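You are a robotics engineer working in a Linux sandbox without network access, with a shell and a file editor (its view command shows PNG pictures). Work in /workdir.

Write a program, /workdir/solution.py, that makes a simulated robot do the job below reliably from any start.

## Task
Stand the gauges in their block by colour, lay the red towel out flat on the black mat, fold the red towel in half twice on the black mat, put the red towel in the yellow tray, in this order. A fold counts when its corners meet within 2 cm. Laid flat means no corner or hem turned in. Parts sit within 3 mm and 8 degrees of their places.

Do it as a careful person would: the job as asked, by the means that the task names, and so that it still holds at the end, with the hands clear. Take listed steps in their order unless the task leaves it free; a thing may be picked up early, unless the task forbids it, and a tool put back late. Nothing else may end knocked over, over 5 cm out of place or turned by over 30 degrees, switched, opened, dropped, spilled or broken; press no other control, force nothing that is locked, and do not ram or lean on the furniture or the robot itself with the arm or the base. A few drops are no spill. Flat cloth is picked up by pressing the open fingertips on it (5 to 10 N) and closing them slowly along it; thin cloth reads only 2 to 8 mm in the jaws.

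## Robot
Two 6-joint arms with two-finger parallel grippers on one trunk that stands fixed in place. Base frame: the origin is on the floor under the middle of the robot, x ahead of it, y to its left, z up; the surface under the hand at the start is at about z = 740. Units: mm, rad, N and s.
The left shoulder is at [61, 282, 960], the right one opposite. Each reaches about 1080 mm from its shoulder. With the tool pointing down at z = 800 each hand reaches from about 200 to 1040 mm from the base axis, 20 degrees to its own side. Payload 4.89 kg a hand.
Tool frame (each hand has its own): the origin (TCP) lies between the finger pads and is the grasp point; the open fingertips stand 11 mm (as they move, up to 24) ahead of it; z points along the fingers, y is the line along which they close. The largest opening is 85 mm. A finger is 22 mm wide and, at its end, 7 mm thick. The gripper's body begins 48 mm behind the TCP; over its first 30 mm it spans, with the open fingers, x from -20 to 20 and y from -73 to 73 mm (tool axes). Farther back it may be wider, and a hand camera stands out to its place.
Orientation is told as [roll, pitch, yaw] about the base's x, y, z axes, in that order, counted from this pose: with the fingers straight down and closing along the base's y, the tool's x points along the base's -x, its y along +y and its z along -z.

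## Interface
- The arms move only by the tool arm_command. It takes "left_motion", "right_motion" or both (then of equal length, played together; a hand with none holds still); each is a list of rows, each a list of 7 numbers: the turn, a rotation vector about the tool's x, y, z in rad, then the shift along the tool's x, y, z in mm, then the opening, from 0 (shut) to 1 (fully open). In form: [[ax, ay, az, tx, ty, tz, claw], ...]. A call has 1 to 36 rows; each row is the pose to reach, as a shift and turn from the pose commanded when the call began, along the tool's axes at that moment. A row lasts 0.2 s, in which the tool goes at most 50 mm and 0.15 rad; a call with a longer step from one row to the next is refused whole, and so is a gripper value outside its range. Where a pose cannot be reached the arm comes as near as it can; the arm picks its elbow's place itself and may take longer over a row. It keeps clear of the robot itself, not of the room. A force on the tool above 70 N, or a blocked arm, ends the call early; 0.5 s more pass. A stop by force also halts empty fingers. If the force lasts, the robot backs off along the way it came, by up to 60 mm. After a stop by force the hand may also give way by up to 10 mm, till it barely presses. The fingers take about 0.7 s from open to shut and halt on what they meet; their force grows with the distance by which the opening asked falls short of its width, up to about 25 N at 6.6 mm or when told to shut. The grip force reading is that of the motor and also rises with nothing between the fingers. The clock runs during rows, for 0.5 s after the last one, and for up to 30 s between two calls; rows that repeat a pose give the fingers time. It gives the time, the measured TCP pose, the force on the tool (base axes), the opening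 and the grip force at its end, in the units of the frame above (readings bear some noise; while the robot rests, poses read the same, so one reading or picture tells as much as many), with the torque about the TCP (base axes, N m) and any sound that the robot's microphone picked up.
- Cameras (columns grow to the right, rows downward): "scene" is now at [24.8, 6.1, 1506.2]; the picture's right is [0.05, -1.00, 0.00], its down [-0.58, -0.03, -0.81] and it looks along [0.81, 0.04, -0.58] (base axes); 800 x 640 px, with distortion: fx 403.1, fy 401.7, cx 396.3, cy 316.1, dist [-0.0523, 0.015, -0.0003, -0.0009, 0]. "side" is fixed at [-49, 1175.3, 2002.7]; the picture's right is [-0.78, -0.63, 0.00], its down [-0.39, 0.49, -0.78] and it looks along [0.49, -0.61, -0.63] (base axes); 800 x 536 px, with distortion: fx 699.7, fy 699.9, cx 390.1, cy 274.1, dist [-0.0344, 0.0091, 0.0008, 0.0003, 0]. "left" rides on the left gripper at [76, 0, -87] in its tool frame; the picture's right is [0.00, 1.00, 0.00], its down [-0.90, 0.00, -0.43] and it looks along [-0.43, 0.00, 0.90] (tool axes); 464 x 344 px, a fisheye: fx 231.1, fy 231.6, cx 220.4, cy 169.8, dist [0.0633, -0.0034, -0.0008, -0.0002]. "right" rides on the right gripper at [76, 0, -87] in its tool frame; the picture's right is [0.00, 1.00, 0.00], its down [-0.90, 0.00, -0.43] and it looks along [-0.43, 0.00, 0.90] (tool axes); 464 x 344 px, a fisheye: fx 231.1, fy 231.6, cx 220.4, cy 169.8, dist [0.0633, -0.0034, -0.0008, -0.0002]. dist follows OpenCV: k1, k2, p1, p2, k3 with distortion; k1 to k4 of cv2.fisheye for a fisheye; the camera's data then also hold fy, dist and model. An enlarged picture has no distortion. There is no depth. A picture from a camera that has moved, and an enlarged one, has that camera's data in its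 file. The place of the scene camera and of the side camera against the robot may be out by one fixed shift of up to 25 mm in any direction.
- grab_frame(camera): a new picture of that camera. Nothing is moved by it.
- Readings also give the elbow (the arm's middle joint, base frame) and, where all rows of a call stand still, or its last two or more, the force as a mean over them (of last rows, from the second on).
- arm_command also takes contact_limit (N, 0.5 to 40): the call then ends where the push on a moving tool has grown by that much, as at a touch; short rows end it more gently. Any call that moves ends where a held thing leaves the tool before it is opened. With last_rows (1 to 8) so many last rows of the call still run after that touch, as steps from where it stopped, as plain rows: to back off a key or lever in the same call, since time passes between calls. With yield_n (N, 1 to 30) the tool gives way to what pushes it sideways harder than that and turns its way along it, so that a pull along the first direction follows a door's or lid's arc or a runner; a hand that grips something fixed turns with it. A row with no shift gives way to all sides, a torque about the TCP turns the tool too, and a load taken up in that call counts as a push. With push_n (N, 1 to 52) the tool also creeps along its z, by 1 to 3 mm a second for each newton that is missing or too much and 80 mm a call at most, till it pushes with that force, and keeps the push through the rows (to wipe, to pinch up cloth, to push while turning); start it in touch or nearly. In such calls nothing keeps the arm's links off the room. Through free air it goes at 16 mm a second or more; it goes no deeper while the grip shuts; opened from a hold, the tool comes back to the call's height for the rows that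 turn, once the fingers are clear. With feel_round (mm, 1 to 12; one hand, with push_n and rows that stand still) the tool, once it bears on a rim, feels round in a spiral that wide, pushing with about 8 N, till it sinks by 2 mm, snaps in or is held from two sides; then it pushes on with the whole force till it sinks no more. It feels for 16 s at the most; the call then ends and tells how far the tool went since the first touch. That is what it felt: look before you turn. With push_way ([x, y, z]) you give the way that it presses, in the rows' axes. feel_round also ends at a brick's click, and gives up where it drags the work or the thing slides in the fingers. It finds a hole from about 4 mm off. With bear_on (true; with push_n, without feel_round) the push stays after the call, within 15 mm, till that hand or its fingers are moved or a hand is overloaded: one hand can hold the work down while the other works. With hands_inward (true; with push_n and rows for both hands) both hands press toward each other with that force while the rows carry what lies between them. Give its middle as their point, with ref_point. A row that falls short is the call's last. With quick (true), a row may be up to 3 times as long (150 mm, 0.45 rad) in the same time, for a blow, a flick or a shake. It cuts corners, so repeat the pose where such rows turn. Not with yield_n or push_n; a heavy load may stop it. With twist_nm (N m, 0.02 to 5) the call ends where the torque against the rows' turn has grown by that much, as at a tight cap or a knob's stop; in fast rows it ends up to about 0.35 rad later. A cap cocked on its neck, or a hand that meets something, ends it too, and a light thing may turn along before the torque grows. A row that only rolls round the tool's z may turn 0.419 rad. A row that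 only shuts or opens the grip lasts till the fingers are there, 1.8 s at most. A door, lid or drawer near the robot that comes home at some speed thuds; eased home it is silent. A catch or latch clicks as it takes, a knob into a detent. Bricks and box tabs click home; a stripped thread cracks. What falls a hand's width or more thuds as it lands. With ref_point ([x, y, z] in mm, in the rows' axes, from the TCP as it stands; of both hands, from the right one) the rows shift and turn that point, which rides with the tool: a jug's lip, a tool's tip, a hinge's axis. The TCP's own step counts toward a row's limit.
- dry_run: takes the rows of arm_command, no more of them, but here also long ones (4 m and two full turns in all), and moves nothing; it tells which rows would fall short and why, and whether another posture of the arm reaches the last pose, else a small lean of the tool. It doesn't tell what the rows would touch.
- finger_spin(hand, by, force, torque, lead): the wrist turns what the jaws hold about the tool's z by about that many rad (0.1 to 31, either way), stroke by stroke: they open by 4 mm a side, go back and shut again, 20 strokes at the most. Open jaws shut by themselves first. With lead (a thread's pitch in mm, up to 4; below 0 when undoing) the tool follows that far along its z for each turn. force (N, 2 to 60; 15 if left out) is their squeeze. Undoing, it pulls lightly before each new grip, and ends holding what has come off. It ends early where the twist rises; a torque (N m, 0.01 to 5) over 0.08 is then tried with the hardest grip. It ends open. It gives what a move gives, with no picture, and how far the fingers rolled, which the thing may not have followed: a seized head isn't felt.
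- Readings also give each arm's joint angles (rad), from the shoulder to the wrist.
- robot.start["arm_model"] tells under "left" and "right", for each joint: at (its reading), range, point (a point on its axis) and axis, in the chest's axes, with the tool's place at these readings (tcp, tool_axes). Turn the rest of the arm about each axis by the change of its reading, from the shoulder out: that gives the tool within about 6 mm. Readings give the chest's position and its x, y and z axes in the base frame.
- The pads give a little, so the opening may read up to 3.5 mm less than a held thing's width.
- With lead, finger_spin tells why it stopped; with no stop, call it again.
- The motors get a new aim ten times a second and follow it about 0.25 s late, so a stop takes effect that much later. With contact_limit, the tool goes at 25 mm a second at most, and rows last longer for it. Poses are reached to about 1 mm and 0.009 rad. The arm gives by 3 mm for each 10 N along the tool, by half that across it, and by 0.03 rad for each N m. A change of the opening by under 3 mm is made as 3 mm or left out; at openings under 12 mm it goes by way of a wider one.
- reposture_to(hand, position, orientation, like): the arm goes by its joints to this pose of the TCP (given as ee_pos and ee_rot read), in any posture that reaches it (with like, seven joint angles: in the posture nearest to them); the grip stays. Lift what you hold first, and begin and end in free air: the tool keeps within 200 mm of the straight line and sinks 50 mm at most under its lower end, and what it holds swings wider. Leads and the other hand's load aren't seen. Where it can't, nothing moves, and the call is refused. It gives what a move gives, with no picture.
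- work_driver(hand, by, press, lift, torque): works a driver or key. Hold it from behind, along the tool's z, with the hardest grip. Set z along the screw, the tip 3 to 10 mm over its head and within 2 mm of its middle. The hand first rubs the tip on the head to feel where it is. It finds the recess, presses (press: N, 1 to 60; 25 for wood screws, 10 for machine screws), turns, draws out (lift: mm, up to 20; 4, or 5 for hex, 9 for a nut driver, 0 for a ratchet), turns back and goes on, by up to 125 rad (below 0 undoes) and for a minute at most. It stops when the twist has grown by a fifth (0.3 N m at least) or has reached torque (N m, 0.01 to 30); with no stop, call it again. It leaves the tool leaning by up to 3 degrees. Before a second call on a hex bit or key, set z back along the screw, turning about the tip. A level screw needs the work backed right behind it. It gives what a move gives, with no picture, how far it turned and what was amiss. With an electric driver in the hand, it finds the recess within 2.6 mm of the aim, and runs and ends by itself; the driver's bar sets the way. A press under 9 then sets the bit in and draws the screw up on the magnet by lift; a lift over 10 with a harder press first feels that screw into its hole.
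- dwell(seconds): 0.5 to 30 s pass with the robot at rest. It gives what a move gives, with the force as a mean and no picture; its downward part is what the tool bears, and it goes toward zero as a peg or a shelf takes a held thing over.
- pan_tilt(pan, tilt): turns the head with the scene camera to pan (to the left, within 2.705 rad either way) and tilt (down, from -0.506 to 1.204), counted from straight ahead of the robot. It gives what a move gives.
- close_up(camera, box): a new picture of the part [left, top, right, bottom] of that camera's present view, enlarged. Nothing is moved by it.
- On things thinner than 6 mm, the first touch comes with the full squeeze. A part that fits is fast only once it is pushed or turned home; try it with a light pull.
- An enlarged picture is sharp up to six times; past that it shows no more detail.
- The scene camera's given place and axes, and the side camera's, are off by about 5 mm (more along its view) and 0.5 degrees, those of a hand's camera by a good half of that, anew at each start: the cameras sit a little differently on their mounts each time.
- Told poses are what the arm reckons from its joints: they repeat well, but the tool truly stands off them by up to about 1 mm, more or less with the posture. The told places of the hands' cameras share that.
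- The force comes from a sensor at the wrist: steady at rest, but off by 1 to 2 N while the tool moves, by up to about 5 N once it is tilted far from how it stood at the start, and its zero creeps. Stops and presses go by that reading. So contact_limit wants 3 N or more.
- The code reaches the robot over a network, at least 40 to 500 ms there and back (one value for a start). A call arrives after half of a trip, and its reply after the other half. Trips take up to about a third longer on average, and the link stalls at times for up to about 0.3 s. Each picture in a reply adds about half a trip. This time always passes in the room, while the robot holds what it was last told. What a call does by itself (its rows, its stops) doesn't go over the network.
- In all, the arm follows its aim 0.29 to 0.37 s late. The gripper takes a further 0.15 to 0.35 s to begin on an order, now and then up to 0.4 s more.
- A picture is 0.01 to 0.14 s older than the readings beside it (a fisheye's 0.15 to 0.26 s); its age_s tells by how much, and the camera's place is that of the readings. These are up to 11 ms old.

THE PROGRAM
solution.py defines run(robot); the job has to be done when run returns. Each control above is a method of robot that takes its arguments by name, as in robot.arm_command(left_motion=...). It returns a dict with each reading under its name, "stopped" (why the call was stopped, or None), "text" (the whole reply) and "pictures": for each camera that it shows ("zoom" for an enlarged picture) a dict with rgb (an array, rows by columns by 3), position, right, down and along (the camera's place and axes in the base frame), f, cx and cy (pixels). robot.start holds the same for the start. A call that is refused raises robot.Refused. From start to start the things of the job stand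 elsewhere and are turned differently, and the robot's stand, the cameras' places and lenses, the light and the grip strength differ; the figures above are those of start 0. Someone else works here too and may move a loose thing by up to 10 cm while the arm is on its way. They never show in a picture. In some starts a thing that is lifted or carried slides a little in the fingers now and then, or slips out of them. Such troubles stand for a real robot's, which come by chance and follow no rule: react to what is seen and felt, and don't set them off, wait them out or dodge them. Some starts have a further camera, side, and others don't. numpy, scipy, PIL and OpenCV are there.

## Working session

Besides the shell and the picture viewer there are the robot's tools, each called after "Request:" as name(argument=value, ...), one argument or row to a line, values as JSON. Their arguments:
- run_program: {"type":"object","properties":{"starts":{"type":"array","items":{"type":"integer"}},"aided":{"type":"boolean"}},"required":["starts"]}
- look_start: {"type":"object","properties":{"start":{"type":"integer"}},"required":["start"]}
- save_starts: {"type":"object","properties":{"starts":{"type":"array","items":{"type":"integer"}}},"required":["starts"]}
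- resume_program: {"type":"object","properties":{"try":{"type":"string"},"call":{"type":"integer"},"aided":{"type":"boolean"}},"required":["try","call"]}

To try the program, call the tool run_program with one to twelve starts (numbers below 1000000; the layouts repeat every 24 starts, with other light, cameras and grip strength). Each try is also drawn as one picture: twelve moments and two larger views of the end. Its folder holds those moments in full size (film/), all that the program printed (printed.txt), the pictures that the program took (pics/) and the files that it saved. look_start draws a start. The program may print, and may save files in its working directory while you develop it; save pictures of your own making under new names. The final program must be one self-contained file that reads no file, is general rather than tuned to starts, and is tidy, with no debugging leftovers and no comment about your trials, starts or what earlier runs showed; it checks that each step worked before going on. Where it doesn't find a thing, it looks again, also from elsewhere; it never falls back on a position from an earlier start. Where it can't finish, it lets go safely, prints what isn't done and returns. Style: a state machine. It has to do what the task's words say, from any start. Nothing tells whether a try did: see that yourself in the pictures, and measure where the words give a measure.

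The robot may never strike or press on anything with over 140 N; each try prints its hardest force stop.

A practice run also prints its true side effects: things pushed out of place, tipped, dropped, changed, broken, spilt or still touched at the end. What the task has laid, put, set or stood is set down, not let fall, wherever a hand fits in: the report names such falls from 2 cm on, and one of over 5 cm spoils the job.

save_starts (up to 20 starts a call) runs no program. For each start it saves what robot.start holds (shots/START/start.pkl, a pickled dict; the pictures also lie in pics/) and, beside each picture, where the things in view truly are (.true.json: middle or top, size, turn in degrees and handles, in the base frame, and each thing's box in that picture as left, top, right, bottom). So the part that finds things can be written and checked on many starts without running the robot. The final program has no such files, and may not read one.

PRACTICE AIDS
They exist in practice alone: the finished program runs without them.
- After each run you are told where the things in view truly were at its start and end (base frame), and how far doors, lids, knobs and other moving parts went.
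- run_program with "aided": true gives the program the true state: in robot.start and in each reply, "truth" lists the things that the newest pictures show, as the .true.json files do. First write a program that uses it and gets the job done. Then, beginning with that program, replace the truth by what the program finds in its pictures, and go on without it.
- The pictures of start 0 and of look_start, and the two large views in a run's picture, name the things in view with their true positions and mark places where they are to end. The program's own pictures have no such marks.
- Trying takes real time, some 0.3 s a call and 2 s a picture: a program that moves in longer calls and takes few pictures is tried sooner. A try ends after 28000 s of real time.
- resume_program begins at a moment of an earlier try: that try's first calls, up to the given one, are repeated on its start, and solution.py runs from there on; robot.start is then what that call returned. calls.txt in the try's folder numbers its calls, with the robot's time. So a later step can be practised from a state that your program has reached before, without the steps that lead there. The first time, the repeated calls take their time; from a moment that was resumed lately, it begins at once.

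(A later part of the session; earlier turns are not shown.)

```bash
cd /workdir && cat src/30_gauge_work.py
```

```text
# ---------------------------------------------------------------- working with the gauges

class Grasp:
    """A way to take a gauge: the tool's pose and opening, and how the gauge then sits in the tool."""

    def __init__(self, gauge, place, axes, opening, endwise=False):
        self.place, self.axes, self.opening, self.endwise = place, axes, opening, endwise
        self.colour = gauge.colour
        self.centre = axes.T @ (gauge.centre - place)
        self.axis = axes.T @ gauge.axis
        self.exit = unit(UP - axes[:, 2]) if gauge.tilt > 0.1 else UP

    def resembles(self, other):
        return norm(self.place - other.place) < 3.5 and norm(turn_between(self.axes, other.axes)) < 0.12

    def upright_at(self, tip, yaw):
        """The tool's pose that holds the gauge upright with the end of its pin at tip."""
        axes = tool(yaw, np.arctan2(-self.axis[0], -self.axis[2]))
        return tip + UP * TIP - axes @ self.centre, axes


class GaugeWork:
    """Brings the six gauges into the block with the left hand."""

    hand = "left"

    def __init__(self, rig):
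        self.rig = rig
        self.block, self.stand = new_block(), None
        self.gauges = {}
        self.attempts = dict.fromkeys(COLOURS, 0)
        self.blocked = []

    @property
    def plates(self):
        return [self.block] + [self.stand] * (self.stand is not None)

    def hole(self, colour):
        return self.block.holes()[COLOURS.index(colour)]

    def seated(self, colour):
        gauge = self.gauges.get(colour)
        if gauge is None or gauge.tilt > 0.14:
            return False
        off = gauge.centre - UP * HANDLE_HALF - self.hole(colour)
        return norm(off[:2]) < 4 and abs(off[2]) < 3

    # -- looking

    def view(self, target, half, distance, yaw=0.0, slant=0.0):
        """A close picture of a box around the target; the camera slants as the arm's reach needs."""
        for slant in slant + np.arange(8) * 0.1:
            place, axes = viewpoint(target, distance, yaw, slant)
            if spare_reach(self.hand, place, axes) > 8:
                break
        self.rig.travel(self.hand, place, axes, FULL_OPEN, height=min(890.0, max(place[2], 860.0)), settle=2)
        return self.rig.zoom(self.hand, box_around(target, half))

    def overview(self, shift=0.0):
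        middle = vec(self.block.top[0] - 135, self.block.top[1] + 20, TABLE + 15)
        views = []
        for side in (-1, 1):
            place, axes = viewpoint(middle + (shift, side * 85, 0), 390, 0.0, 0.12)
            self.rig.travel(self.hand, place, axes, FULL_OPEN, settle=2)
            views.append(self.rig.zoom(self.hand, box_around(middle, np.array([190, 190, 0]))))
        return views, middle[:2] - (215, 220), middle[:2] + (215, 220)

    def find_block(self, scene):
        """Find the block from the head, then measure it and the hand camera from close by."""
        rig, block = self.rig, self.block
        if block.search([scene], (620, -100), (1000, 700), np.arange(-6, 6) * np.pi / 12) < 0.25:
            raise Retry("the gauge block is not in sight")
        views, low, high = self.overview()
        rig.balance(self.hand, views[0], low, high)
        rig.balance(self.hand, views[1], low, high)
        block.search(views[:1], block.top[:2] - 60, block.top[:2] + 60, np.arange(-18, 18) * np.pi / 36)
        rim = np.array([way(a) for a in np.arange(12) * np.pi / 6])

        def ring_match(yaw):
            block.yaw = yaw
            return sum(views[0].read(views[0].likeness(c), hole + rim * (radius - 1.5)).mean()
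                       for c, hole, radius in zip(COLOURS, block.holes(), block.radii))
        block.yaw = max((block.yaw, wrap(block.yaw + np.pi)), key=ring_match)
        close = [self.view(block.top, np.array([48, 72, 0]), 220, yaw, slant)
                 for yaw, slant in ((1.2, 0.3), (0, 0.75), (0, 0.2), (-1.2, 0.3))]
        rig.seat[self.hand] = calibrate(views + close, block)
        log('block', block.top, block.yaw * 1000, 'seat', rig.seat[self.hand] * [1, 1, 1, 57, 57, 57])

    def survey(self):
        """Find the stand and the gauges that are not seated; what is missing is looked for from other places."""
        self.gauges = {c: gauge for c, gauge in self.gauges.items() if self.seated(c)}
        for shift in (0.0, 70.0, -90.0):
            views, low, high = self.overview(shift)
            self.find_stand(views, low + 60, high - 60)
            wide = 90 * (shift != 0)
            for colour in COLOURS:
                if colour not in self.gauges:
                    gauge = find_gauge(colour, views, low - wide, high + wide, self.plates)
                    if gauge:
                        self.gauges[colour] = gauge
                    log('survey', colour, *describe(self.rig, gauge))
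            if len(self.gauges) == len(COLOURS):
                break

    def check_block(self):
        """Look at the block from two sides; tells whether every gauge is seen to stand in its hole."""
        views = [self.view(self.block.top + UP * 20, np.array([42, 66, 20]), 250, yaw, 0.35) for yaw in (-0.8, 0.8)]
        for colour in COLOURS:
            if self.seated(colour) and self.gauges[colour].score > 0:
                continue
            self.gauges[colour] = Gauge(colour, self.hole(colour) + UP * HANDLE_HALF, UP).sharpen(views)
            log('check', colour, *describe(self.rig, self.gauges[colour]))
            if self.gauges[colour].score < 0.62 or not self.seated(colour):
                del self.gauges[colour]
        return len(self.gauges) == len(COLOURS)

    def find_stand(self, views, low, high):
        stand = new_stand()
        fit = stand.search(views, low, high, np.arange(-18, 18) * np.pi / 36)
        self.stand = stand if fit > 0.35 else None
        seen = refine_stand(views, stand) if self.stand else None
        log('stand', fit, stand.top, stand.yaw, seen, truth(None, 'drip stand'))

    def locate(self, colour, views, near):
        gauge = find_gauge(colour, views, near[:2] - 40, near[:2] + 40, self.plates)
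        log('locate', colour, *describe(self.rig, gauge))
        if gauge is None:
            raise Retry(f"the {colour} gauge is no longer where it was")
        self.gauges[colour] = gauge
        return gauge

    # -- planning

    def clearance(self, points, ignore=None):
        """How far points stay from the things on the table, and from the card behind the block."""
        low = points[points[:, 2] < TABLE + 110]
        things = self.plates + [g for c, g in self.gauges.items() if c != ignore]
        gaps = [thing.distance(low).min() for thing in things] if len(low) else []
        return min(gaps + [self.block.top[0] + 125 - points[:, 0].max(), 30.0])

    def room(self, place, axes, opening, exit_way, ignore, load=None):
        """The clearance of the hand at a pose and on its way out; below zero if it cannot be there."""
        away = place + exit_way * 60
        spare = min(spare_reach(self.hand, p, axes) for p in (place, away, vec(away[:2], 890)))
        if spare < 8:
            return spare - 58
        points = hand_points(opening) @ axes.T + place
        if min(points[:, 2].min() - 0.5, arm_posture(self.hand, place, axes)[2][:, 2].min() - 75) < TABLE:
            return -40.0
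        if load is not None:
            points = np.vstack([points, load])
        return self.clearance(np.vstack([points + exit_way * d for d in (0, 8, 18, 35)]), ignore)

    def upright_grasps(self, gauge):
        flat = heading(gauge.axes[:, 0])
        for yaw in wrap(flat + np.arange(8) * np.pi / 4):
            for lean in (0.17, 0.0):
                axes = tool(yaw, lean)
                place = gauge.centre - UP * 1.5 - axes[:, 2] * tip_ahead(20)
                place -= way(yaw) * (-10 * np.tan(lean))
                for opening in (40.0, 30.0):
                    yield Grasp(gauge, place, axes, opening), 1.2 * abs(yaw) + 3 * (lean == 0) + (opening < 40)

    def tilted_grasps(self, gauge):
        """Grasps across the handle from which a turn of the hand brings the gauge upright."""
        for side in (1, -1):
            yaw = wrap(heading(gauge.axis * side))
            for final in np.radians((10, 25, 38, 50, 60, 68)):
                for final in (final, -final):
                    lean = final - side * gauge.tilt
                    if abs(lean) > 0.95 or final * side < -0.2:
                        continue
                    axes = tool(yaw, lean)
                    for along, (opening, cost) in itertools.product((4, 9), ((36.0, 0), (28.0, 1), (24.5, 2.5))):
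                        place = self.reach_down(gauge.centre + gauge.axis * along, gauge, axes)
                        yield Grasp(gauge, place, axes, opening), (
                            4 * abs(abs(final) - min(0.87, gauge.tilt / 2)) + cost + (along > 4))

    def reach_down(self, spot, gauge, axes, width=20.0):
        """The tool's place that has the pads at this spot, as deep as the ground lets the fingertips go."""
        place = spot - axes[:, 2] * (tip_ahead(width) - 11)
        lowest = place[2] + axes[2, 2] * tip_ahead(width) - 11 * abs(axes[2, 0])
        return place + UP * max(0.0, floor_under(gauge.centre, self.plates) + 2.6 - lowest)

    def shifting_grasps(self, gauge):
        """Grasps from straight above, across or end to end, that serve to lay a gauge down elsewhere."""
        for quarter in range(4):
            axes = tool(wrap(heading(gauge.axis) + quarter * np.pi / 2))
            if quarter % 2 == 0:
                for along, opening in ((0, 36.0), (0, 27.0), (10, 27.0), (-10, 27.0)):
                    place = self.reach_down(gauge.centre + gauge.axis * along, gauge, axes)
                    yield Grasp(gauge, place, axes, opening), abs(along) / 10 + (opening < 36)
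            elif abs(gauge.axis[2]) < 0.2:
                for aside in (0, 3, -3, 6, -6):
                    for opening in (74.0, 68.0):
                        spot = gauge.centre - gauge.axis * PIN_LENGTH / 2 + axes[:, 0] * aside
                        place = self.reach_down(spot, gauge, axes, 58.0)
                        yield Grasp(gauge, place, axes, opening, True), 2 + abs(aside) / 4 + (opening < 74) / 2

    def best_grasp(self, gauge, candidates, usable=lambda grasp: True):
        """The grasp with the most room for the least cost, and its room."""
        rated = []
        for grasp, cost in candidates:
            room = self.room(grasp.place, grasp.axes, grasp.opening, grasp.exit, gauge.colour)
            room -= 4 * sum(grasp.resembles(other) for other in self.blocked)
            rated.append((min(room, 7.0) * 1.5 - cost, room, grasp))
        rated.sort(key=lambda r: -r[0])
        return next(((grasp, room) for _, room, grasp in rated[:12] if usable(grasp)), (None, -50.0))

    def best_yaw(self, grasp, hole):
        """The hand's yaw for standing the held gauge in a hole, and the room that it leaves."""
        handle = hole + UP * (HANDLE_HALF + 1) + Gauge.CORNERS * [1, 1, 0.99]
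        best = (-np.inf, 0.0, -50.0)
        for yaw in sorted(np.arange(-7, 8) * np.pi / 8, key=abs):
            if 7.0 - abs(yaw) <= best[0]:
                break
            place, axes = grasp.upright_at(hole - UP * PIN_LENGTH, yaw)
            room = self.room(place, axes, 32.0, UP, grasp.colour, handle + UP * 7)
            best = max(best, (min(room, 7.0) - abs(yaw), yaw, room))
        return best[1:]

    def best_rest(self, grasp):
        """An open hole of the drip stand and a yaw for standing the held gauge there, with the room."""
        options = []
        for i, hole in enumerate(self.stand.holes() if self.stand else []):
            others = [g.distance(hole + UP * 20) for c, g in self.gauges.items() if c != grasp.colour]
            if min(others, default=99) > 20:
                yaw, room = self.best_yaw(grasp, hole)
                options.append((min(room, 7.0) - abs(yaw) - hole[0] / 100, i, yaw, room))
        return max(options)[1:] if options else (None, 0.0, -50.0)

    def plan(self, gauge):
        """What to do with a gauge next: (kind of move, grasp, room)."""
        if gauge.tilt < 0.1:
            hole = self.hole(gauge.colour)
            grasp, room = self.best_grasp(gauge, self.upright_grasps(gauge),
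                                          lambda g: self.best_yaw(g, hole)[1] > 1.5)
            return "seat", grasp, room
        grasp, room = self.best_grasp(gauge, self.tilted_grasps(gauge), lambda g: self.best_rest(g)[2] > 3)
        if room > 2:
            return "raise", grasp, room
        other, other_room = self.best_grasp(gauge, self.shifting_grasps(gauge))
        return ("shift", other, other_room - 3) if other_room > room else ("raise", grasp, room - 3)

    def choose(self):
        """The gauge to handle next: leaning ones, then standing ones, then lying ones, given room."""
        def rank(gauge):
            kind = 0 if 0.1 < gauge.tilt < 1.2 else 1 if gauge.tilt <= 0.1 else 2
            return self.attempts[gauge.colour] // 4, kind, -self.hole(gauge.colour)[0]
        waiting = sorted((g for c, g in self.gauges.items() if not self.seated(c) and self.attempts[c] < 10),
                         key=rank)
        rooms = []
        for gauge in waiting:
            kind, grasp, room = self.plan(gauge)
            log('choose', gauge.colour, kind, room)
            if room > 2:
                return gauge
            rooms.append(room if grasp else -np.inf)
        return waiting[int(np.argmax(rooms))] if rooms and max(rooms) > -12 else None

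    # -- handling

    def holds(self):
        return self.rig.width(self.hand) > 13

    def carry(self, place, axes):
        self.rig.travel(self.hand, place, axes, settle=2)
        if not self.holds():
            raise Retry("the gauge has slipped from the fingers")
        if norm(self.rig.measured(self.hand)[0] - place) > 4:
            self.rig.travel(self.hand, place, axes, settle=2)

    def pick(self, gauge):
        """Measure the gauge from close by and take it; returns the kind of move and the grasp."""
        rig, hand, colour = self.rig, self.hand, gauge.colour
        self.attempts[colour] += 1
        half = np.array([42, 42, 25])
        kind, grasp, _ = self.plan(gauge)
        yaw = np.clip(split(grasp.axes)[0], -1.6, 1.6) if grasp else 0.0
        views = [self.view(gauge.centre, half, 225, yaw, 0.0)]
        if kind != "seat":
            side = wrap(heading(gauge.axis) + np.pi / 2, np.pi)
            views.append(self.view(gauge.centre, half, 260, side, 0.6))
            gauge = self.locate(colour, views, gauge.centre)
            kind, grasp, _ = self.plan(gauge)
        if grasp is None:
            raise Retry(f"there is no room to take the {colour} gauge")
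        rig.travel(hand, grasp.place + grasp.exit * 55, grasp.axes, grasp.opening, settle=3)
        views.append(rig.zoom(hand, box_around(gauge.centre, half * 0.8)))
        before, gauge = gauge, self.locate(colour, views, gauge.centre)
        if norm(gauge.centre - before.centre) > 8 or gauge.match(views[-1]) < 0.25:
            raise Retry(f"the {colour} gauge has moved")
        place = grasp.place + (gauge.centre - before.centre) * [1, 1, kind != "seat" and gauge.tilt < 1.2]
        if kind == "seat":
            place[2] += gauge.centre[2] - before.centre[2]
        axes = grasp.axes
        place = max((place + axes[:, 1] * aside for aside in (0, 1.3, -1.3)),
                    key=lambda p: min(self.room(p, axes, grasp.opening, grasp.exit, colour), 3.5))
        log('pick', colour, kind, place, np.degrees(split(axes)[0]), np.degrees(norm(split(axes)[1])), grasp.opening)
        rig.trim(hand, place + grasp.exit * (32 if kind == "seat" else 25), axes)
        if rig.go(hand, place, step=5, contact_limit=5)["stopped"]:
            short = (rig.measured(hand)[0] - place) @ grasp.exit
            log('stopped short', short, rig.force(hand))
            rig.go(hand, rig.aim[hand][0] + grasp.exit * (1.5 if short < 4 else 45), step=15)
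            if short >= 4:
                self.blocked.append(grasp)
                raise Retry(f"the fingers met something on their way to the {colour} gauge")
        rig.move({hand: [(None, None, w) for w in np.linspace(grasp.opening, 54 if grasp.endwise else 15, 6)[1:]]
                  + [(None, None, 0.0)]}, settle=3)
        held = Grasp(gauge, *rig.measured(hand), grasp.opening, grasp.endwise)
        width = rig.width(hand)
        log('gripped', width, rig.now['left_grasp_force'], rig.force(hand), held.centre, held.axis)
        if not (54 < width < 63 if grasp.endwise else 15 < width < 23):
            self.release(grasp.opening, grasp.exit)
            raise Retry(f"the fingers did not close on the {colour} gauge")
        held.centre[1] *= grasp.endwise
        del self.gauges[colour]
        rig.go(hand, rig.aim[hand][0] + grasp.exit * 32, step=12)
        return kind, held

    def release(self, opening, exit_way=UP):
        rig, hand = self.rig, self.hand
        rig.squeeze(hand, opening, 4)
        rig.go(hand, rig.aim[hand][0] + exit_way * 45, step=15)

    def insert(self, held, hole, yaw, slack):
        """Lower the pin into a hole until the handle bears; feel for the hole if the pin meets the rim."""
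        rig, hand = self.rig, self.hand
        rim, axes = held.upright_at(hole, yaw)
        down = (axes.T @ -UP).tolist()

        def depth():
            return rim[2] - rig.measured(hand)[0][2]

        rig.trim(hand, rim + UP * 4, axes)
        stopped = rig.go(hand, rim - UP * 6, step=1.5, contact_limit=4)["stopped"]
        log('enter', depth(), rig.force(hand), stopped and stopped[:40])
        if stopped and depth() < 5 and self.holds():
            reply = rig.move({hand: [HOLD] * 3}, push_n=8, feel_round=4 + slack, push_way=down)
            rig.aim[hand] = rig.measured(hand)
            log('felt', depth(), rig.measured(hand)[0] - rim, rig.force(hand), reply['text'][-300:].replace('\n', '|'))
        for limit in (6, 12):
            if 3 < depth() < PIN_LENGTH - 1.5 and self.holds():
                rig.go(hand, vec(rig.aim[hand][0][:2], rim[2] - PIN_LENGTH - 4), step=3, contact_limit=limit)
                log('down', depth(), rig.force(hand))
        return depth()

    def seat(self, held):
        rig, hand, colour = self.rig, self.hand, held.colour
        hole = self.hole(colour)
        yaw, _ = self.best_yaw(held, hole)
        self.carry(*held.upright_at(hole + UP * 16, yaw))
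        view = rig.zoom(hand, box_around(hole + UP * 22, np.array([28, 28, 30])))
        i = COLOURS.index(colour)
        ring = find_circle(view, view.likeness(colour), hole, self.block.radii[i])
        log('ring', None if ring is None else ring - hole, 'truth', *describe(rig, None, colour))
        if ring is not None:
            hole = ring
        depth = self.insert(held, hole, yaw, 0)
        self.finish(held, hole, depth)

    def finish(self, held, hole, depth):
        """Let go of a gauge that is in its hole; lay down one that is not."""
        if not self.holds():
            raise Retry("the gauge has slipped from the fingers")
        if depth < 9:
            self.rig.go(self.hand, self.rig.aim[self.hand][0] + UP * 25, step=10)
            self.shift(held)
            raise Retry(f"the {held.colour} gauge did not go into its hole")
        self.release(32.0)
        self.gauges[held.colour] = Gauge(held.colour, hole + UP * HANDLE_HALF, UP)
        log('placed', *describe(self.rig, self.gauges[held.colour]))

    def raise_up(self, held):
        i, yaw, _ = self.best_rest(held)
        if i is None:
            return self.seat(held)
        hole = self.stand.holes()[i]
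        self.carry(*held.upright_at(hole + UP * 16, yaw))
        self.finish(held, hole, self.insert(held, hole, yaw, 2))

    def shift(self, held):
        """Lay or stand the held gauge on a free part of the table, as it sits in the fingers."""
        rig, hand = self.rig, self.hand
        spots = level_grid(self.block.top[:2] - (265, 90), self.block.top[:2] + (-225, 130), 15, TABLE + 10)
        ring = np.array([way(a) * r for a in np.arange(8) * np.pi / 4 for r in (20, 45)])
        spot = max(spots.reshape(-1, 3), key=lambda s: self.clearance(s + ring) - norm(s - spots.mean((0, 1))) / 50)
        if held.endwise:
            axes = tool()
        elif abs(held.axis[2]) > 0.8:
            axes = held.upright_at(spot, 0.0)[1]
        else:
            axes = tool(np.pi / 2, np.arctan2(held.axis[2] * np.sign(held.axis[0]), abs(held.axis[0])))
        axis = axes @ held.axis
        centre = vec(spot[:2], TABLE + max(HANDLE_FLAT, TIP * abs(axis[2])))
        place = centre - axes @ held.centre
        self.carry(place + UP * 14, axes)
        rig.go(hand, place - UP * 8, step=2.5, contact_limit=3.5)
        rig.go(hand, rig.aim[hand][0] + UP * 0.8)
        self.release(76.0 if held.endwise else 36.0)
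        self.gauges[held.colour] = Gauge(held.colour, centre, axis)

    def handle(self, gauge):
        kind, held = self.pick(gauge)
        {"seat": self.seat, "raise": self.raise_up, "shift": self.shift}[kind](held)
```

```bash
cd /workdir && cat src/20_gauge_vision.py src/40_towel_vision.py
```

```text
# ---------------------------------------------------------------- seeing the gauge set

PIN_RADIUS = {"red": 2.5, "orange": 3.0, "yellow": 4.0, "green": 5.0, "blue": 6.0, "black": 7.0}
COLOURS = tuple(PIN_RADIUS)
PIN_LENGTH = 20.0
HANDLE_HALF = 20.0
HANDLE_RADIUS = 10.5
HANDLE_FLAT = 9.7
TIP = HANDLE_HALF + PIN_LENGTH
HOLE_GRID = np.array([[x, y, 0.0] for x in (27, -27) for y in (50, 0, -50)])
RING_WIDTH = 4.5
STAND_HOLE = 8.0
UNTILTED = (0.03, 0.03, 1e6, 1e8, 1e8, 8)


class Plate:
    """The gauge block or the drip stand: a box with six holes in its top."""

    def __init__(self, name, half, height, radii):
        self.name, self.half, self.radii = name, np.array(half, float), np.array(radii, float)
        self.top, self.yaw = vec(0, 0, TABLE + height), 0.0

    def holes(self):
        return self.top + HOLE_GRID @ turn(UP, self.yaw).T

    def distance(self, points):
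        """Distance of points from the box, below zero inside it."""
        local = (points - self.top) @ turn(UP, self.yaw)
        over = np.concatenate([abs(local[..., :2]) - self.half, local[..., 2:]], -1)
        return norm(np.maximum(over, 0)) + np.minimum(over.max(-1), 0)

    def search(self, views, low, high, yaws):
        """Slide the outline over the pictures; returns how well the best place fits."""
        step, span = 1.5, 69
        grid = level_grid(np.array(low) - span * step, np.array(high) + span * step, step, self.top[2])
        seen = sum(v.shows(grid) for v in views)
        fit = sum(v.read(v.likeness(self.name), grid) for v in views) / np.maximum(seen, 1)
        fit = np.where(seen > 0, fit - 0.5, 0).astype(np.float32)
        patch = level_grid([-span * step] * 2, [(span + 0.5) * step] * 2, step, 0)
        best = -np.inf
        for yaw in yaws:
            local = patch @ turn(UP, yaw)
            edge = (abs(local[..., :2]) - self.half).max(-1)
            hole = (norm(local[..., None, :] - HOLE_GRID) - self.radii).min(-1)
            shape = np.where(hole < 0, -3.0, np.where(edge < 0, 1.0, -1.0 * (edge < 8))).astype(np.float32)
            scores = cv2.matchTemplate(fit, shape, cv2.TM_CCORR) / (0.5 * abs(shape).sum())
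            i, j = np.unravel_index(scores.argmax(), scores.shape)
            if scores[i, j] > best:
                best, self.top, self.yaw = scores[i, j], grid[i + span, j + span].copy(), yaw
        return best


def new_block():
    return Plate("wood", (56, 82), 28, [PIN_RADIUS[c] + RING_WIDTH for c in COLOURS])


def new_stand():
    return Plate("stand", (45, 78), 24, [STAND_HOLE] * 6)


def floor_under(point, plates):
    """The height of the plate below a point, or else that of the table."""
    return max([TABLE] + [plate.top[2] for plate in plates if plate.distance(vec(point[:2], TABLE)) < 0])


def find_circle(view, image, centre, radius, reach=3.5):
    """The middle of a level disc that is bright in the image, or None if it is hidden."""
    spokes = np.array([way(a) for a in np.arange(40) * np.pi / 20])
    centre, wanted = centre.copy(), radius
    for span in (reach, 2.0, 1.2):
        offsets, strength = find_edges(view, image, centre + spokes * radius, spokes, span)
        slopes = np.c_[spokes[:, :2], np.ones(40)]
        change, trust = solve_robustly(slopes, offsets, strength, span / 4, [0.01, 0.01, 0.5])
        centre[:2] += change[:2]
        radius += change[2]
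    whole = np.mean((trust > 0.5 * strength) & (strength > 0.12)) > 0.8
    return centre if whole and abs(radius - wanted) < 1.2 else None


def find_rings(view, block):
    """The pixels of the block's coloured rings, by their number."""
    rings = {}
    for i, (colour, hole) in enumerate(zip(COLOURS, block.holes())):
        centre = find_circle(view, view.likeness(colour), hole, block.radii[i])
        if centre is not None:
            rings[i] = view.pixel(centre)
    return rings


def calibrate(views, block):
    """Fit the block's pose and the hand camera's true seat to the rings seen from several sides."""
    sightings = []
    for view in views:
        rough = new_block()
        rough.search([view], block.top[:2] - 15, block.top[:2] + 15, [block.yaw])
        sightings.append(find_rings(view, rough))
    if sum(len(rings) >= 4 for rings in sightings) < 3:
        raise Retry("the rings on the gauge block are not in clear view")
    height = block.top[2]

    def misses(x):
        block.top, block.yaw = x[:3].copy(), x[3]
        parts = [x[4:7] / 40, x[7:] * 12, [(x[2] - height) / 1.5]]
        for view, rings in zip(views, sightings):
            view.mount(x[4:])
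            for i, pixel in rings.items():
                parts.append(np.cross(block.holes()[i] - view.place, view.ray(pixel)))
        return np.hstack(parts)

    for _ in range(2):
        fit = optimize.least_squares(misses, vec(block.top, block.yaw, np.zeros(6)), loss="soft_l1",
                                     f_scale=0.4, x_scale=[1, 1, 1, 0.01, 1, 1, 1, 0.01, 0.01, 0.01])
        spread = np.sqrt(np.mean(misses(fit.x)[7:] ** 2))
        sightings = [find_rings(view, block) for view in views]
    if spread > 1.0:
        raise Retry("the views of the gauge block do not agree")
    return fit.x[4:]


def refine_stand(views, stand):
    """Fit the drip stand to its open holes; returns their numbers."""
    for reach in (4.5, 2.5):
        found = [(i, find_circle(v, v.likeness("black"), hole, STAND_HOLE, reach))
                 for v in views for i, hole in enumerate(stand.holes())]
        found = [(i, centre) for i, centre in found if centre is not None]
        if not found:
            return set()
        arms = (stand.holes() - stand.top)[[i for i, _ in found]]
        misses = np.array([centre for _, centre in found]) - stand.top - arms
        slopes = np.array([row for a in arms for row in ([1, 0, -a[1]], [0, 1, a[0]])])
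        change, _ = solve_robustly(slopes, misses[:, :2].ravel(), np.ones(len(slopes)), 1.0, [0.01, 0.01, 50])
        stand.top[:2] += change[:2]
        stand.yaw += change[2]
    return {i for i, _ in found}


class Gauge:
    """A pin gauge: the middle of its eight-sided handle, and axes whose z runs from pin to handle."""

    CORNERS = np.array([way((k + 0.5) * np.pi / 4) * HANDLE_RADIUS + UP * z
                        for z in (-HANDLE_HALF, HANDLE_HALF) for k in range(8)])

    def __init__(self, colour, centre, axis, roll=0.0):
        self.colour, self.centre, self.score = colour, np.array(centre, float), 0.0
        self.axes = turn(UP, heading(axis)) @ turn([0, 1, 0], np.arccos(axis[2])) @ turn(UP, roll)

    @property
    def axis(self):
        return self.axes[:, 2]

    @property
    def tilt(self):
        return float(np.arccos(np.clip(self.axis[2], -1, 1)))

    def distance(self, points):
        """Distance of points from the handle and the pin."""
        local = (points - self.centre) @ self.axes
        out, along = norm(local[..., :2]), local[..., 2]
        parts = [np.stack([out - radius, abs(along - middle) - half], -1) for radius, middle, half in (
            (HANDLE_RADIUS, 0, HANDLE_HALF), (PIN_RADIUS[self.colour], -TIP + PIN_LENGTH / 2, PIN_LENGTH / 2))]
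        return np.min([norm(np.maximum(p, 0)) + np.minimum(p.max(-1), 0) for p in parts], axis=0)

    def outline(self, view):
        """Points on the handle's outline as the camera sees it, and their outward normals."""
        corners = self.centre + self.CORNERS @ self.axes.T
        hull = corners[cv2.convexHull(view.pixel(corners).astype(np.float32), returnPoints=False)[:, 0]]
        ends = np.roll(hull, -1, axis=0)
        normals = unit(np.cross(hull - view.place, ends - hull))
        normals *= np.sign(np.sum(normals * (hull - self.centre), axis=1, keepdims=True))
        sight = unit(self.centre - view.place)
        counts = np.maximum(1, norm(np.cross(ends - hull, sight)) / 2.2).astype(int)
        side = np.repeat(np.arange(len(hull)), counts)
        share = np.hstack([(np.arange(n) + 0.5) / n for n in counts])[:, None]
        return hull[side] * (1 - share) + ends[side] * share, normals[side]

    def fit(self, views, reaches, damping=(0.03, 0.03, 0.03, 8, 8, 8)):
        """Draw the outline onto the edges of its colour, and score the result."""
        for reach in reaches:
            slopes, misses, weights = [], [], []
            for view in views:
                points, normals = self.outline(view)
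                offsets, strength = find_edges(view, view.likeness(self.colour), points, normals, reach)
                slopes.append(np.c_[normals, np.cross(points - self.centre, normals)])
                misses.append(offsets)
                weights.append(np.minimum(strength, 0.4))
            change, _ = solve_robustly(np.vstack(slopes), np.hstack(misses), np.hstack(weights),
                                       reach / 2.5, damping)
            self.centre = self.centre + change[:3]
            self.axes = Rotation.from_rotvec(change[3:]).as_matrix() @ self.axes
        self.score = float(np.mean([self.match(view) for view in views]))
        return self

    def match(self, view):
        """From 0 to 1: how much of the outline is an edge with the right colour inside."""
        image = view.likeness(self.colour)
        points, normals = self.outline(view)
        inner = view.read(image, points - normals * 1.3)
        outer = view.read(image, points + normals * 1.3, 1.0)
        core = view.read(image, self.centre + (points - self.centre) * np.array([0.2, 0.6])[:, None, None])
        return np.mean(ramp(inner - outer, 0.03, 0.3)) * np.mean(ramp(core, 0.2, 0.5))

    def pin_evidence(self, views, end):
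        """How clearly a steel pin shows at one end (+1 or -1) of the handle."""
        radius, total = PIN_RADIUS[self.colour], 0.0
        for view in views:
            across = unit(np.cross(self.axis, self.centre - view.place))
            along = self.centre + np.outer(np.linspace(TIP - 14, TIP - 3, 12), self.axis * end)
            grid = along[:, None] + np.outer(np.linspace(-radius - 1.5, radius + 1.5, 25), across)
            shade = np.median(view.read(np.log(view.rgb.min(2) + 8.0).astype(np.float32), grid, 4.0), axis=0)
            total += abs(np.diff(shade)).sum() - abs(shade[0] - shade[-1])
        return total

    def settle(self, views, plates):
        """Decide which end bears the pin."""
        if abs(self.axis[2]) > 0.35:
            flip = self.axis[2] < 0
            if self.centre[2] < TABLE + HANDLE_HALF + 5 and abs(self.axis[2]) > 0.9:
                flip = not flip
        else:
            room = [min(p.distance(self.centre + self.axis * end * (TIP - 2)) for p in plates) for end in (1, -1)]
            if min(room) < -1 < max(room):
                flip = room[0] > room[1]
            else:
                flip = self.pin_evidence(views, 1) > self.pin_evidence(views, -1)
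        if flip:
            self.axes = self.axes * [1, -1, -1]
        return self

    def sharpen(self, views):
        """The best fit from several rolls of the handle about its axis."""
        tries = [Gauge(self.colour, self.centre, self.axis, roll).fit(views, (3, 2, 1.5, 1.5))
                 for roll in np.arange(4) * np.pi / 16]
        return max(tries, key=lambda g: g.score)

    def supported(self, plates):
        """Whether the gauge touches the table or a plate, without reaching into one."""
        points = self.centre + np.vstack([self.CORNERS, self.CORNERS * [1, 1, 0]]) @ self.axes.T
        gaps = [points[:, 2] - TABLE] + [plate.distance(points) for plate in plates]
        return -4 < np.min(gaps) and min(np.min(gaps), self.centre[2] - self.axis[2] * TIP - TABLE - 4) < 5

    def rest(self, views, plates):
        """A gauge that stands or lies has a known tilt and height: fit only what is left."""
        floor = floor_under(self.centre, plates)
        if self.tilt < 0.25:
            axis, height = UP, floor + (HANDLE_HALF if floor > TABLE else TIP)
            rolls = np.arange(4) * np.pi / 16
        elif abs(self.tilt - np.pi / 2) < 0.3:
            axis, height = way(heading(self.axis)), floor + HANDLE_FLAT + 0.3
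            rolls = [0.0]
        else:
            return self
        if abs(self.centre[2] - height) > 8:
            return self
        tries = [Gauge(self.colour, vec(self.centre[:2], height), axis, roll)
                 .fit(views, (4, 3, 2, 1.5, 1.5), UNTILTED) for roll in rolls]
        return max(tries, key=lambda g: g.score)


def find_gauge(colour, views, low, high, plates):
    """Search a part of the table for one gauge; returns the best fit, or None."""
    step = 3.0
    levels = np.stack([level_grid(low, high, step, TABLE + z) for z in (10, 22, 34, 44, 56, 68)])
    shown = np.array([view.shows(levels) for view in views])
    layers = np.array([view.read(view.likeness(colour), levels) for view in views])
    solid = np.where(shown, layers, 1).min(0) * (shown.sum(0) >= 2)
    for plate in plates:
        solid[plate.distance(levels) < 4] = 0
    lumps = ndimage.gaussian_filter(solid, (0.6, 2, 2), mode="nearest")
    if colour == "black":
        lumps -= 0.9 * ndimage.grey_opening(lumps, size=(1, 17, 17))
    axes = [UP] + [way(a) for a in np.arange(6) * np.pi / 6]
    axes += [unit(way(a) + UP) for a in np.arange(8) * np.pi / 4]
    fits, first = [], lumps.max()
    for _ in range(6):
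        peak = np.unravel_index(lumps.argmax(), lumps.shape)
        if lumps[peak] < max(0.12, 0.35 * first) or any(g.score > 0.8 for g in fits):
            break
        seed = levels[peak]
        lumps[norm(levels - seed) < 25] = 0
        near = [view for view in views if view.shows(seed, 5)]
        tries = [Gauge(colour, seed, axis).fit(near, (10, 8, 6, 4, 3)) for axis in axes]
        best = max(tries, key=lambda g: g.score).sharpen(near).settle(near, plates).rest(near, plates)
        found = [best]
        for floor in {TABLE, floor_under(seed, plates)}:
            tries = [Gauge(colour, vec(seed[:2], floor + HANDLE_FLAT + 0.3), axis).fit(near, (10, 8, 6, 4), UNTILTED)
                     for axis in axes[1:7]]
            found.append(max(tries, key=lambda g: g.score).settle(near, plates).rest(near, plates))
        fits += [gauge for gauge in found if gauge.supported(plates)]
    best = max(fits, key=lambda g: g.score - 0.15 * (0.1 < g.tilt < 1.5), default=None)
    return best if best and best.score > 0.35 else None


# ---------------------------------------------------------------- seeing the towel, the mat and the tray

MAT_TOP = TABLE + 2.0
MAT_HALF = 220.0
TRAY_HALF = 120.0
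TRAY_RIM = TABLE + 30.0
TRAY_LEVEL = TRAY_RIM - 9.0
TOWEL_SIDE = 328.0
AHEAD = way(0.0)
LEFT = way(np.pi / 2)


class Outline:
    """The largest patch of a colour on a level: a closed line of points 1 mm apart, anticlockwise."""

    def __init__(self, view, colour, low, high, z=MAT_TOP + 1):
        self.grid = level_grid(low, high, 1.0, z)
        patch = (view.read(view.likeness(colour), self.grid) > 0.5).astype(np.uint8)
        patch = cv2.morphologyEx(patch, cv2.MORPH_CLOSE, np.ones((3, 3), np.uint8))
        patch = cv2.morphologyEx(patch, cv2.MORPH_OPEN, np.ones((3, 3), np.uint8))
        lines = cv2.findContours(patch, cv2.RETR_EXTERNAL, cv2.CHAIN_APPROX_NONE)[0]
        line = max(lines, key=cv2.contourArea, default=None)
        if line is None or cv2.contourArea(line) < 3000:
            raise Retry(f"no {colour} patch is in sight")
        self.mask = cv2.drawContours(np.zeros_like(patch), [line], -1, 1, -1)
        self.area = float(self.mask.sum())
        self.middle = self.grid[self.mask > 0].mean(0)
        self.shade = view.read(np.log(view.rgb.sum(2) + 20.0).astype(np.float32), self.grid)
        points = ndimage.gaussian_filter1d(line[:, 0, ::-1] + np.array(low, float), 1.0, axis=0, mode="wrap")
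        if cv2.contourArea(points.astype(np.float32), True) < 0:
            points = points[::-1]
        run = vec(0, np.cumsum(norm(np.diff(points, axis=0))))
        marks = np.arange(0, run[-1], 1.0)
        self.points = np.c_[np.interp(marks, run, points[:, 0]), np.interp(marks, run, points[:, 1]),
                            np.full(len(marks), z)]
        index = np.arange(len(marks))
        self.normals = unit(np.cross(self.at(index + 7) - self.at(index - 7), UP))
        beyond = self.points + self.normals * 3
        hidden = (view.read(view.fingers, beyond, 1.0) > 0.5) | np.any(
            (beyond[:, :2] < low) | (beyond[:, :2] > high), axis=1)
        self.whole = hidden.sum() < 5

    def at(self, index):
        return self.points[np.asarray(index, int) % len(self.points)]

    def nearest(self, point):
        return self.points[norm(self.points - point).argmin()]

    def line(self, first, last):
        """A straight line through a stretch: a point, its direction from first to last, and the worst miss."""
        points = self.at(np.linspace(first, last, 24))
        centre = points.mean(0)
        along = np.linalg.svd(points - centre)[2][0]
        along = along * np.sign(along @ (points[-1] - points[0]))
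        return centre, along, norm(np.cross(points - centre, along)).max()

    def corners(self):
        """The places where the line turns outwards."""
        index = np.arange(len(self.points))
        before, after = self.points - self.at(index - 22), self.at(index + 22) - self.points
        bend = np.arctan2(np.cross(before, after)[:, 2], np.sum(before * after, 1))
        peaks = (bend > min(0.6, 0.9 * bend.max())) & (bend == ndimage.maximum_filter1d(bend, 31, mode="wrap"))
        return [Corner(self, i) for i in index[peaks]]

    def roughness(self, point, radius=75.0):
        """How much folds and ridges mottle the cloth round a point."""
        slope = ndimage.gaussian_gradient_magnitude(self.shade, 1.0)
        inner = (cv2.erode(self.mask, np.ones((9, 9), np.uint8)) > 0) & (norm(self.grid - point) < radius)
        return float(np.sqrt(np.mean(slope[inner] ** 2))) if inner.any() else 1.0


class Corner:
    """A corner of an outline; its flaw tells how far it is from a clean, square one."""

    def __init__(self, outline, index):
        fits = [outline.line(index + sense * 7, index + sense * 42) for sense in (1, -1)]
        (p, a, _), (q, b, _) = fits
        self.index, self.sides = index, np.array([a, b])
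        self.inward = unit(a + b)
        meet = p + a * np.cross(q - p, b)[2] / max(np.cross(a, b)[2], 0.2)
        blunt = norm(meet - outline.at(index))
        self.place = meet if blunt < 6 else outline.at(index)
        self.flaw = abs(np.arcsin(np.clip(a @ b, -1, 1))) / 0.25 + max(f[2] for f in fits) / 3 + blunt / 7


class Quad:
    """Straight lines through the far, left, near and right side of an outline.

    Corner k is where side k meets the next one.
    """

    def __init__(self, outline):
        self.outline = outline
        self.yaw = np.angle(np.sum((outline.normals[:, 0] + 1j * outline.normals[:, 1]) ** 4)) / 4
        offsets = outline.points - outline.middle
        lines = []
        for k in range(4):
            out, along = way(self.yaw + k * np.pi / 2), way(self.yaw + (k + 1) * np.pi / 2)
            depth = offsets @ out
            on = (outline.normals @ out > 0.9) & (depth > depth.max() - 35)
            slopes, fit = np.c_[np.ones(on.sum()), offsets[on] @ along], np.zeros(2)
            weights = np.ones(on.sum())
            for _ in range(6):
                fit = solve_robustly(slopes, depth[on] - depth.max(), weights, 50.0, [0.1, 3e3])[0]
                weights = 0.02 + ramp(depth[on] - depth.max() - slopes @ fit, -4, -1)
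            lines.append(vec((out - along * fit[1])[:2], depth.max() + fit[0]))
        pairs = [np.array([lines[k], lines[(k + 1) % 4]]) for k in range(4)]
        self.corners = np.array([outline.middle + vec(np.linalg.solve(p[:, :2], p[:, 2]), 0) for p in pairs])
        self.centre = self.corners.mean(0)
        self.lengths = norm(self.corners - np.roll(self.corners, 1, axis=0))
        self.gaps = self.corners - [outline.nearest(corner) for corner in self.corners]
        polygon = self.corners[:, :2].astype(np.float32)
        self.bulge = max(abs(cv2.pointPolygonTest(polygon, tuple(p[:2]), True)) for p in outline.points[::4])

    def side(self, k):
        """The middle of a side, on the outline itself, and the side's outward direction."""
        first, last = self.corners[k - 1], self.corners[k]
        along, middle = unit(last - first), (first + last) / 2
        out = np.cross(along, UP)
        offsets = self.outline.points - middle
        near = (abs(offsets @ along) < 30) & (abs(offsets @ out) < 40)
        return middle + out * (np.median(offsets[near] @ out) if near.any() else 0.0), out

    def missing(self):
        """For each corner, the way from the cloth to where that corner of the open towel belongs."""
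        ways = self.gaps.copy()
        rough = [self.outline.roughness(corner) for corner in self.corners]
        for k in range(4):
            end, other = (k, k - 1) if rough[k] > rough[k - 1] else (k - 1, k)
            ways[end] += unit(self.corners[end] - self.corners[other]) * max(0.0, TOWEL_SIDE - self.lengths[k])
        return ways


def find_mat(view, low, high):
    """The middle of the black mat, or None."""
    step = 4.0
    span = int(MAT_HALF / step) + 6
    grid = level_grid(np.array(low) - span * step, np.array(high) + span * step, step, MAT_TOP)
    dark = (view.read(view.likeness("mat"), grid, 0.5) - 0.5).astype(np.float32)
    edge = abs(level_grid([-span * step] * 2, [(span + 0.5) * step] * 2, step, 0)).max(-1) - MAT_HALF
    shape = np.where(edge > 0, -1.0, np.where(edge > -24, 1.0, 0.1)).astype(np.float32)
    scores = cv2.matchTemplate(dark, shape, cv2.TM_CCORR) / (0.5 * abs(shape).sum())
    i, j = np.unravel_index(scores.argmax(), scores.shape)
    return grid[i + span, j + span] if scores[i, j] > 0.3 else None


def find_table_edge(view, mat):
    """The x of the table's front edge: the sharpest change of brightness in front of the mat."""
    front = mat[0] - MAT_HALF
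    grid = level_grid((front - 80, mat[1] - 100), (front - 9, mat[1] + 100), 0.5, TABLE)
    profile = np.median(view.read(view.rgb.astype(np.float32), grid, np.nan), axis=1)
    change = np.nan_to_num(norm(ndimage.gaussian_filter1d(profile, 1.5, axis=0, order=1, mode="nearest")))
    if change.max() < 1.0:
        raise Retry("the table's edge is not in clear view")
    return grid[change.argmax(), 0, 0]


def hanging_area(view, top):
    """The share of the towel that shows when it hangs across the view from about this point."""
    grid = level_grid((-350, -210), (30, 210), 2.0, 0.0)[..., ::-1] + top
    return (view.read(view.likeness("towel"), grid) > 0.5).sum() * 4 / TOWEL_SIDE ** 2


class Tray:
    """The yellow tray: its middle, and the direction into it over the rim that faces the robot."""

    def __init__(self, outline):
        centre, size, angle = cv2.minAreaRect(outline.points[:, :2].astype(np.float32))
        log('tray', np.array(centre), np.array(size), float(np.degrees(wrap(np.radians(angle), np.pi / 2))), outline.whole, (truth(None, 'towel tray') or {}).get('top'))
        if not 2 * TRAY_HALF - 25 < min(size) <= max(size) < 2 * TRAY_HALF + 85:
            raise Retry("the tray is not in clear view")
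        self.centre, self.inward = vec(centre, MAT_TOP), way(wrap(np.radians(angle), np.pi / 2))
        self.extent = np.percentile(self.spread(outline.points), 95)

    def has_moved(self, outline):
        """Whether some of the tray, which may be partly hidden, now shows outside the place where it was."""
        return np.percentile(self.spread(outline.points), 95) > self.extent + 14

    def spread(self, points):
        """How far points lie from the middle, counted towards the nearest rim."""
        return abs((points - self.centre) @ turn(UP, heading(self.inward)))[..., :2].max(-1)

    def distance(self, points):
        """Distance of points from the rim."""
        return np.hypot(np.maximum(abs(self.spread(points) - TRAY_HALF) - 4, 0),
                        np.maximum(points[..., 2] - TRAY_RIM, 0))
```

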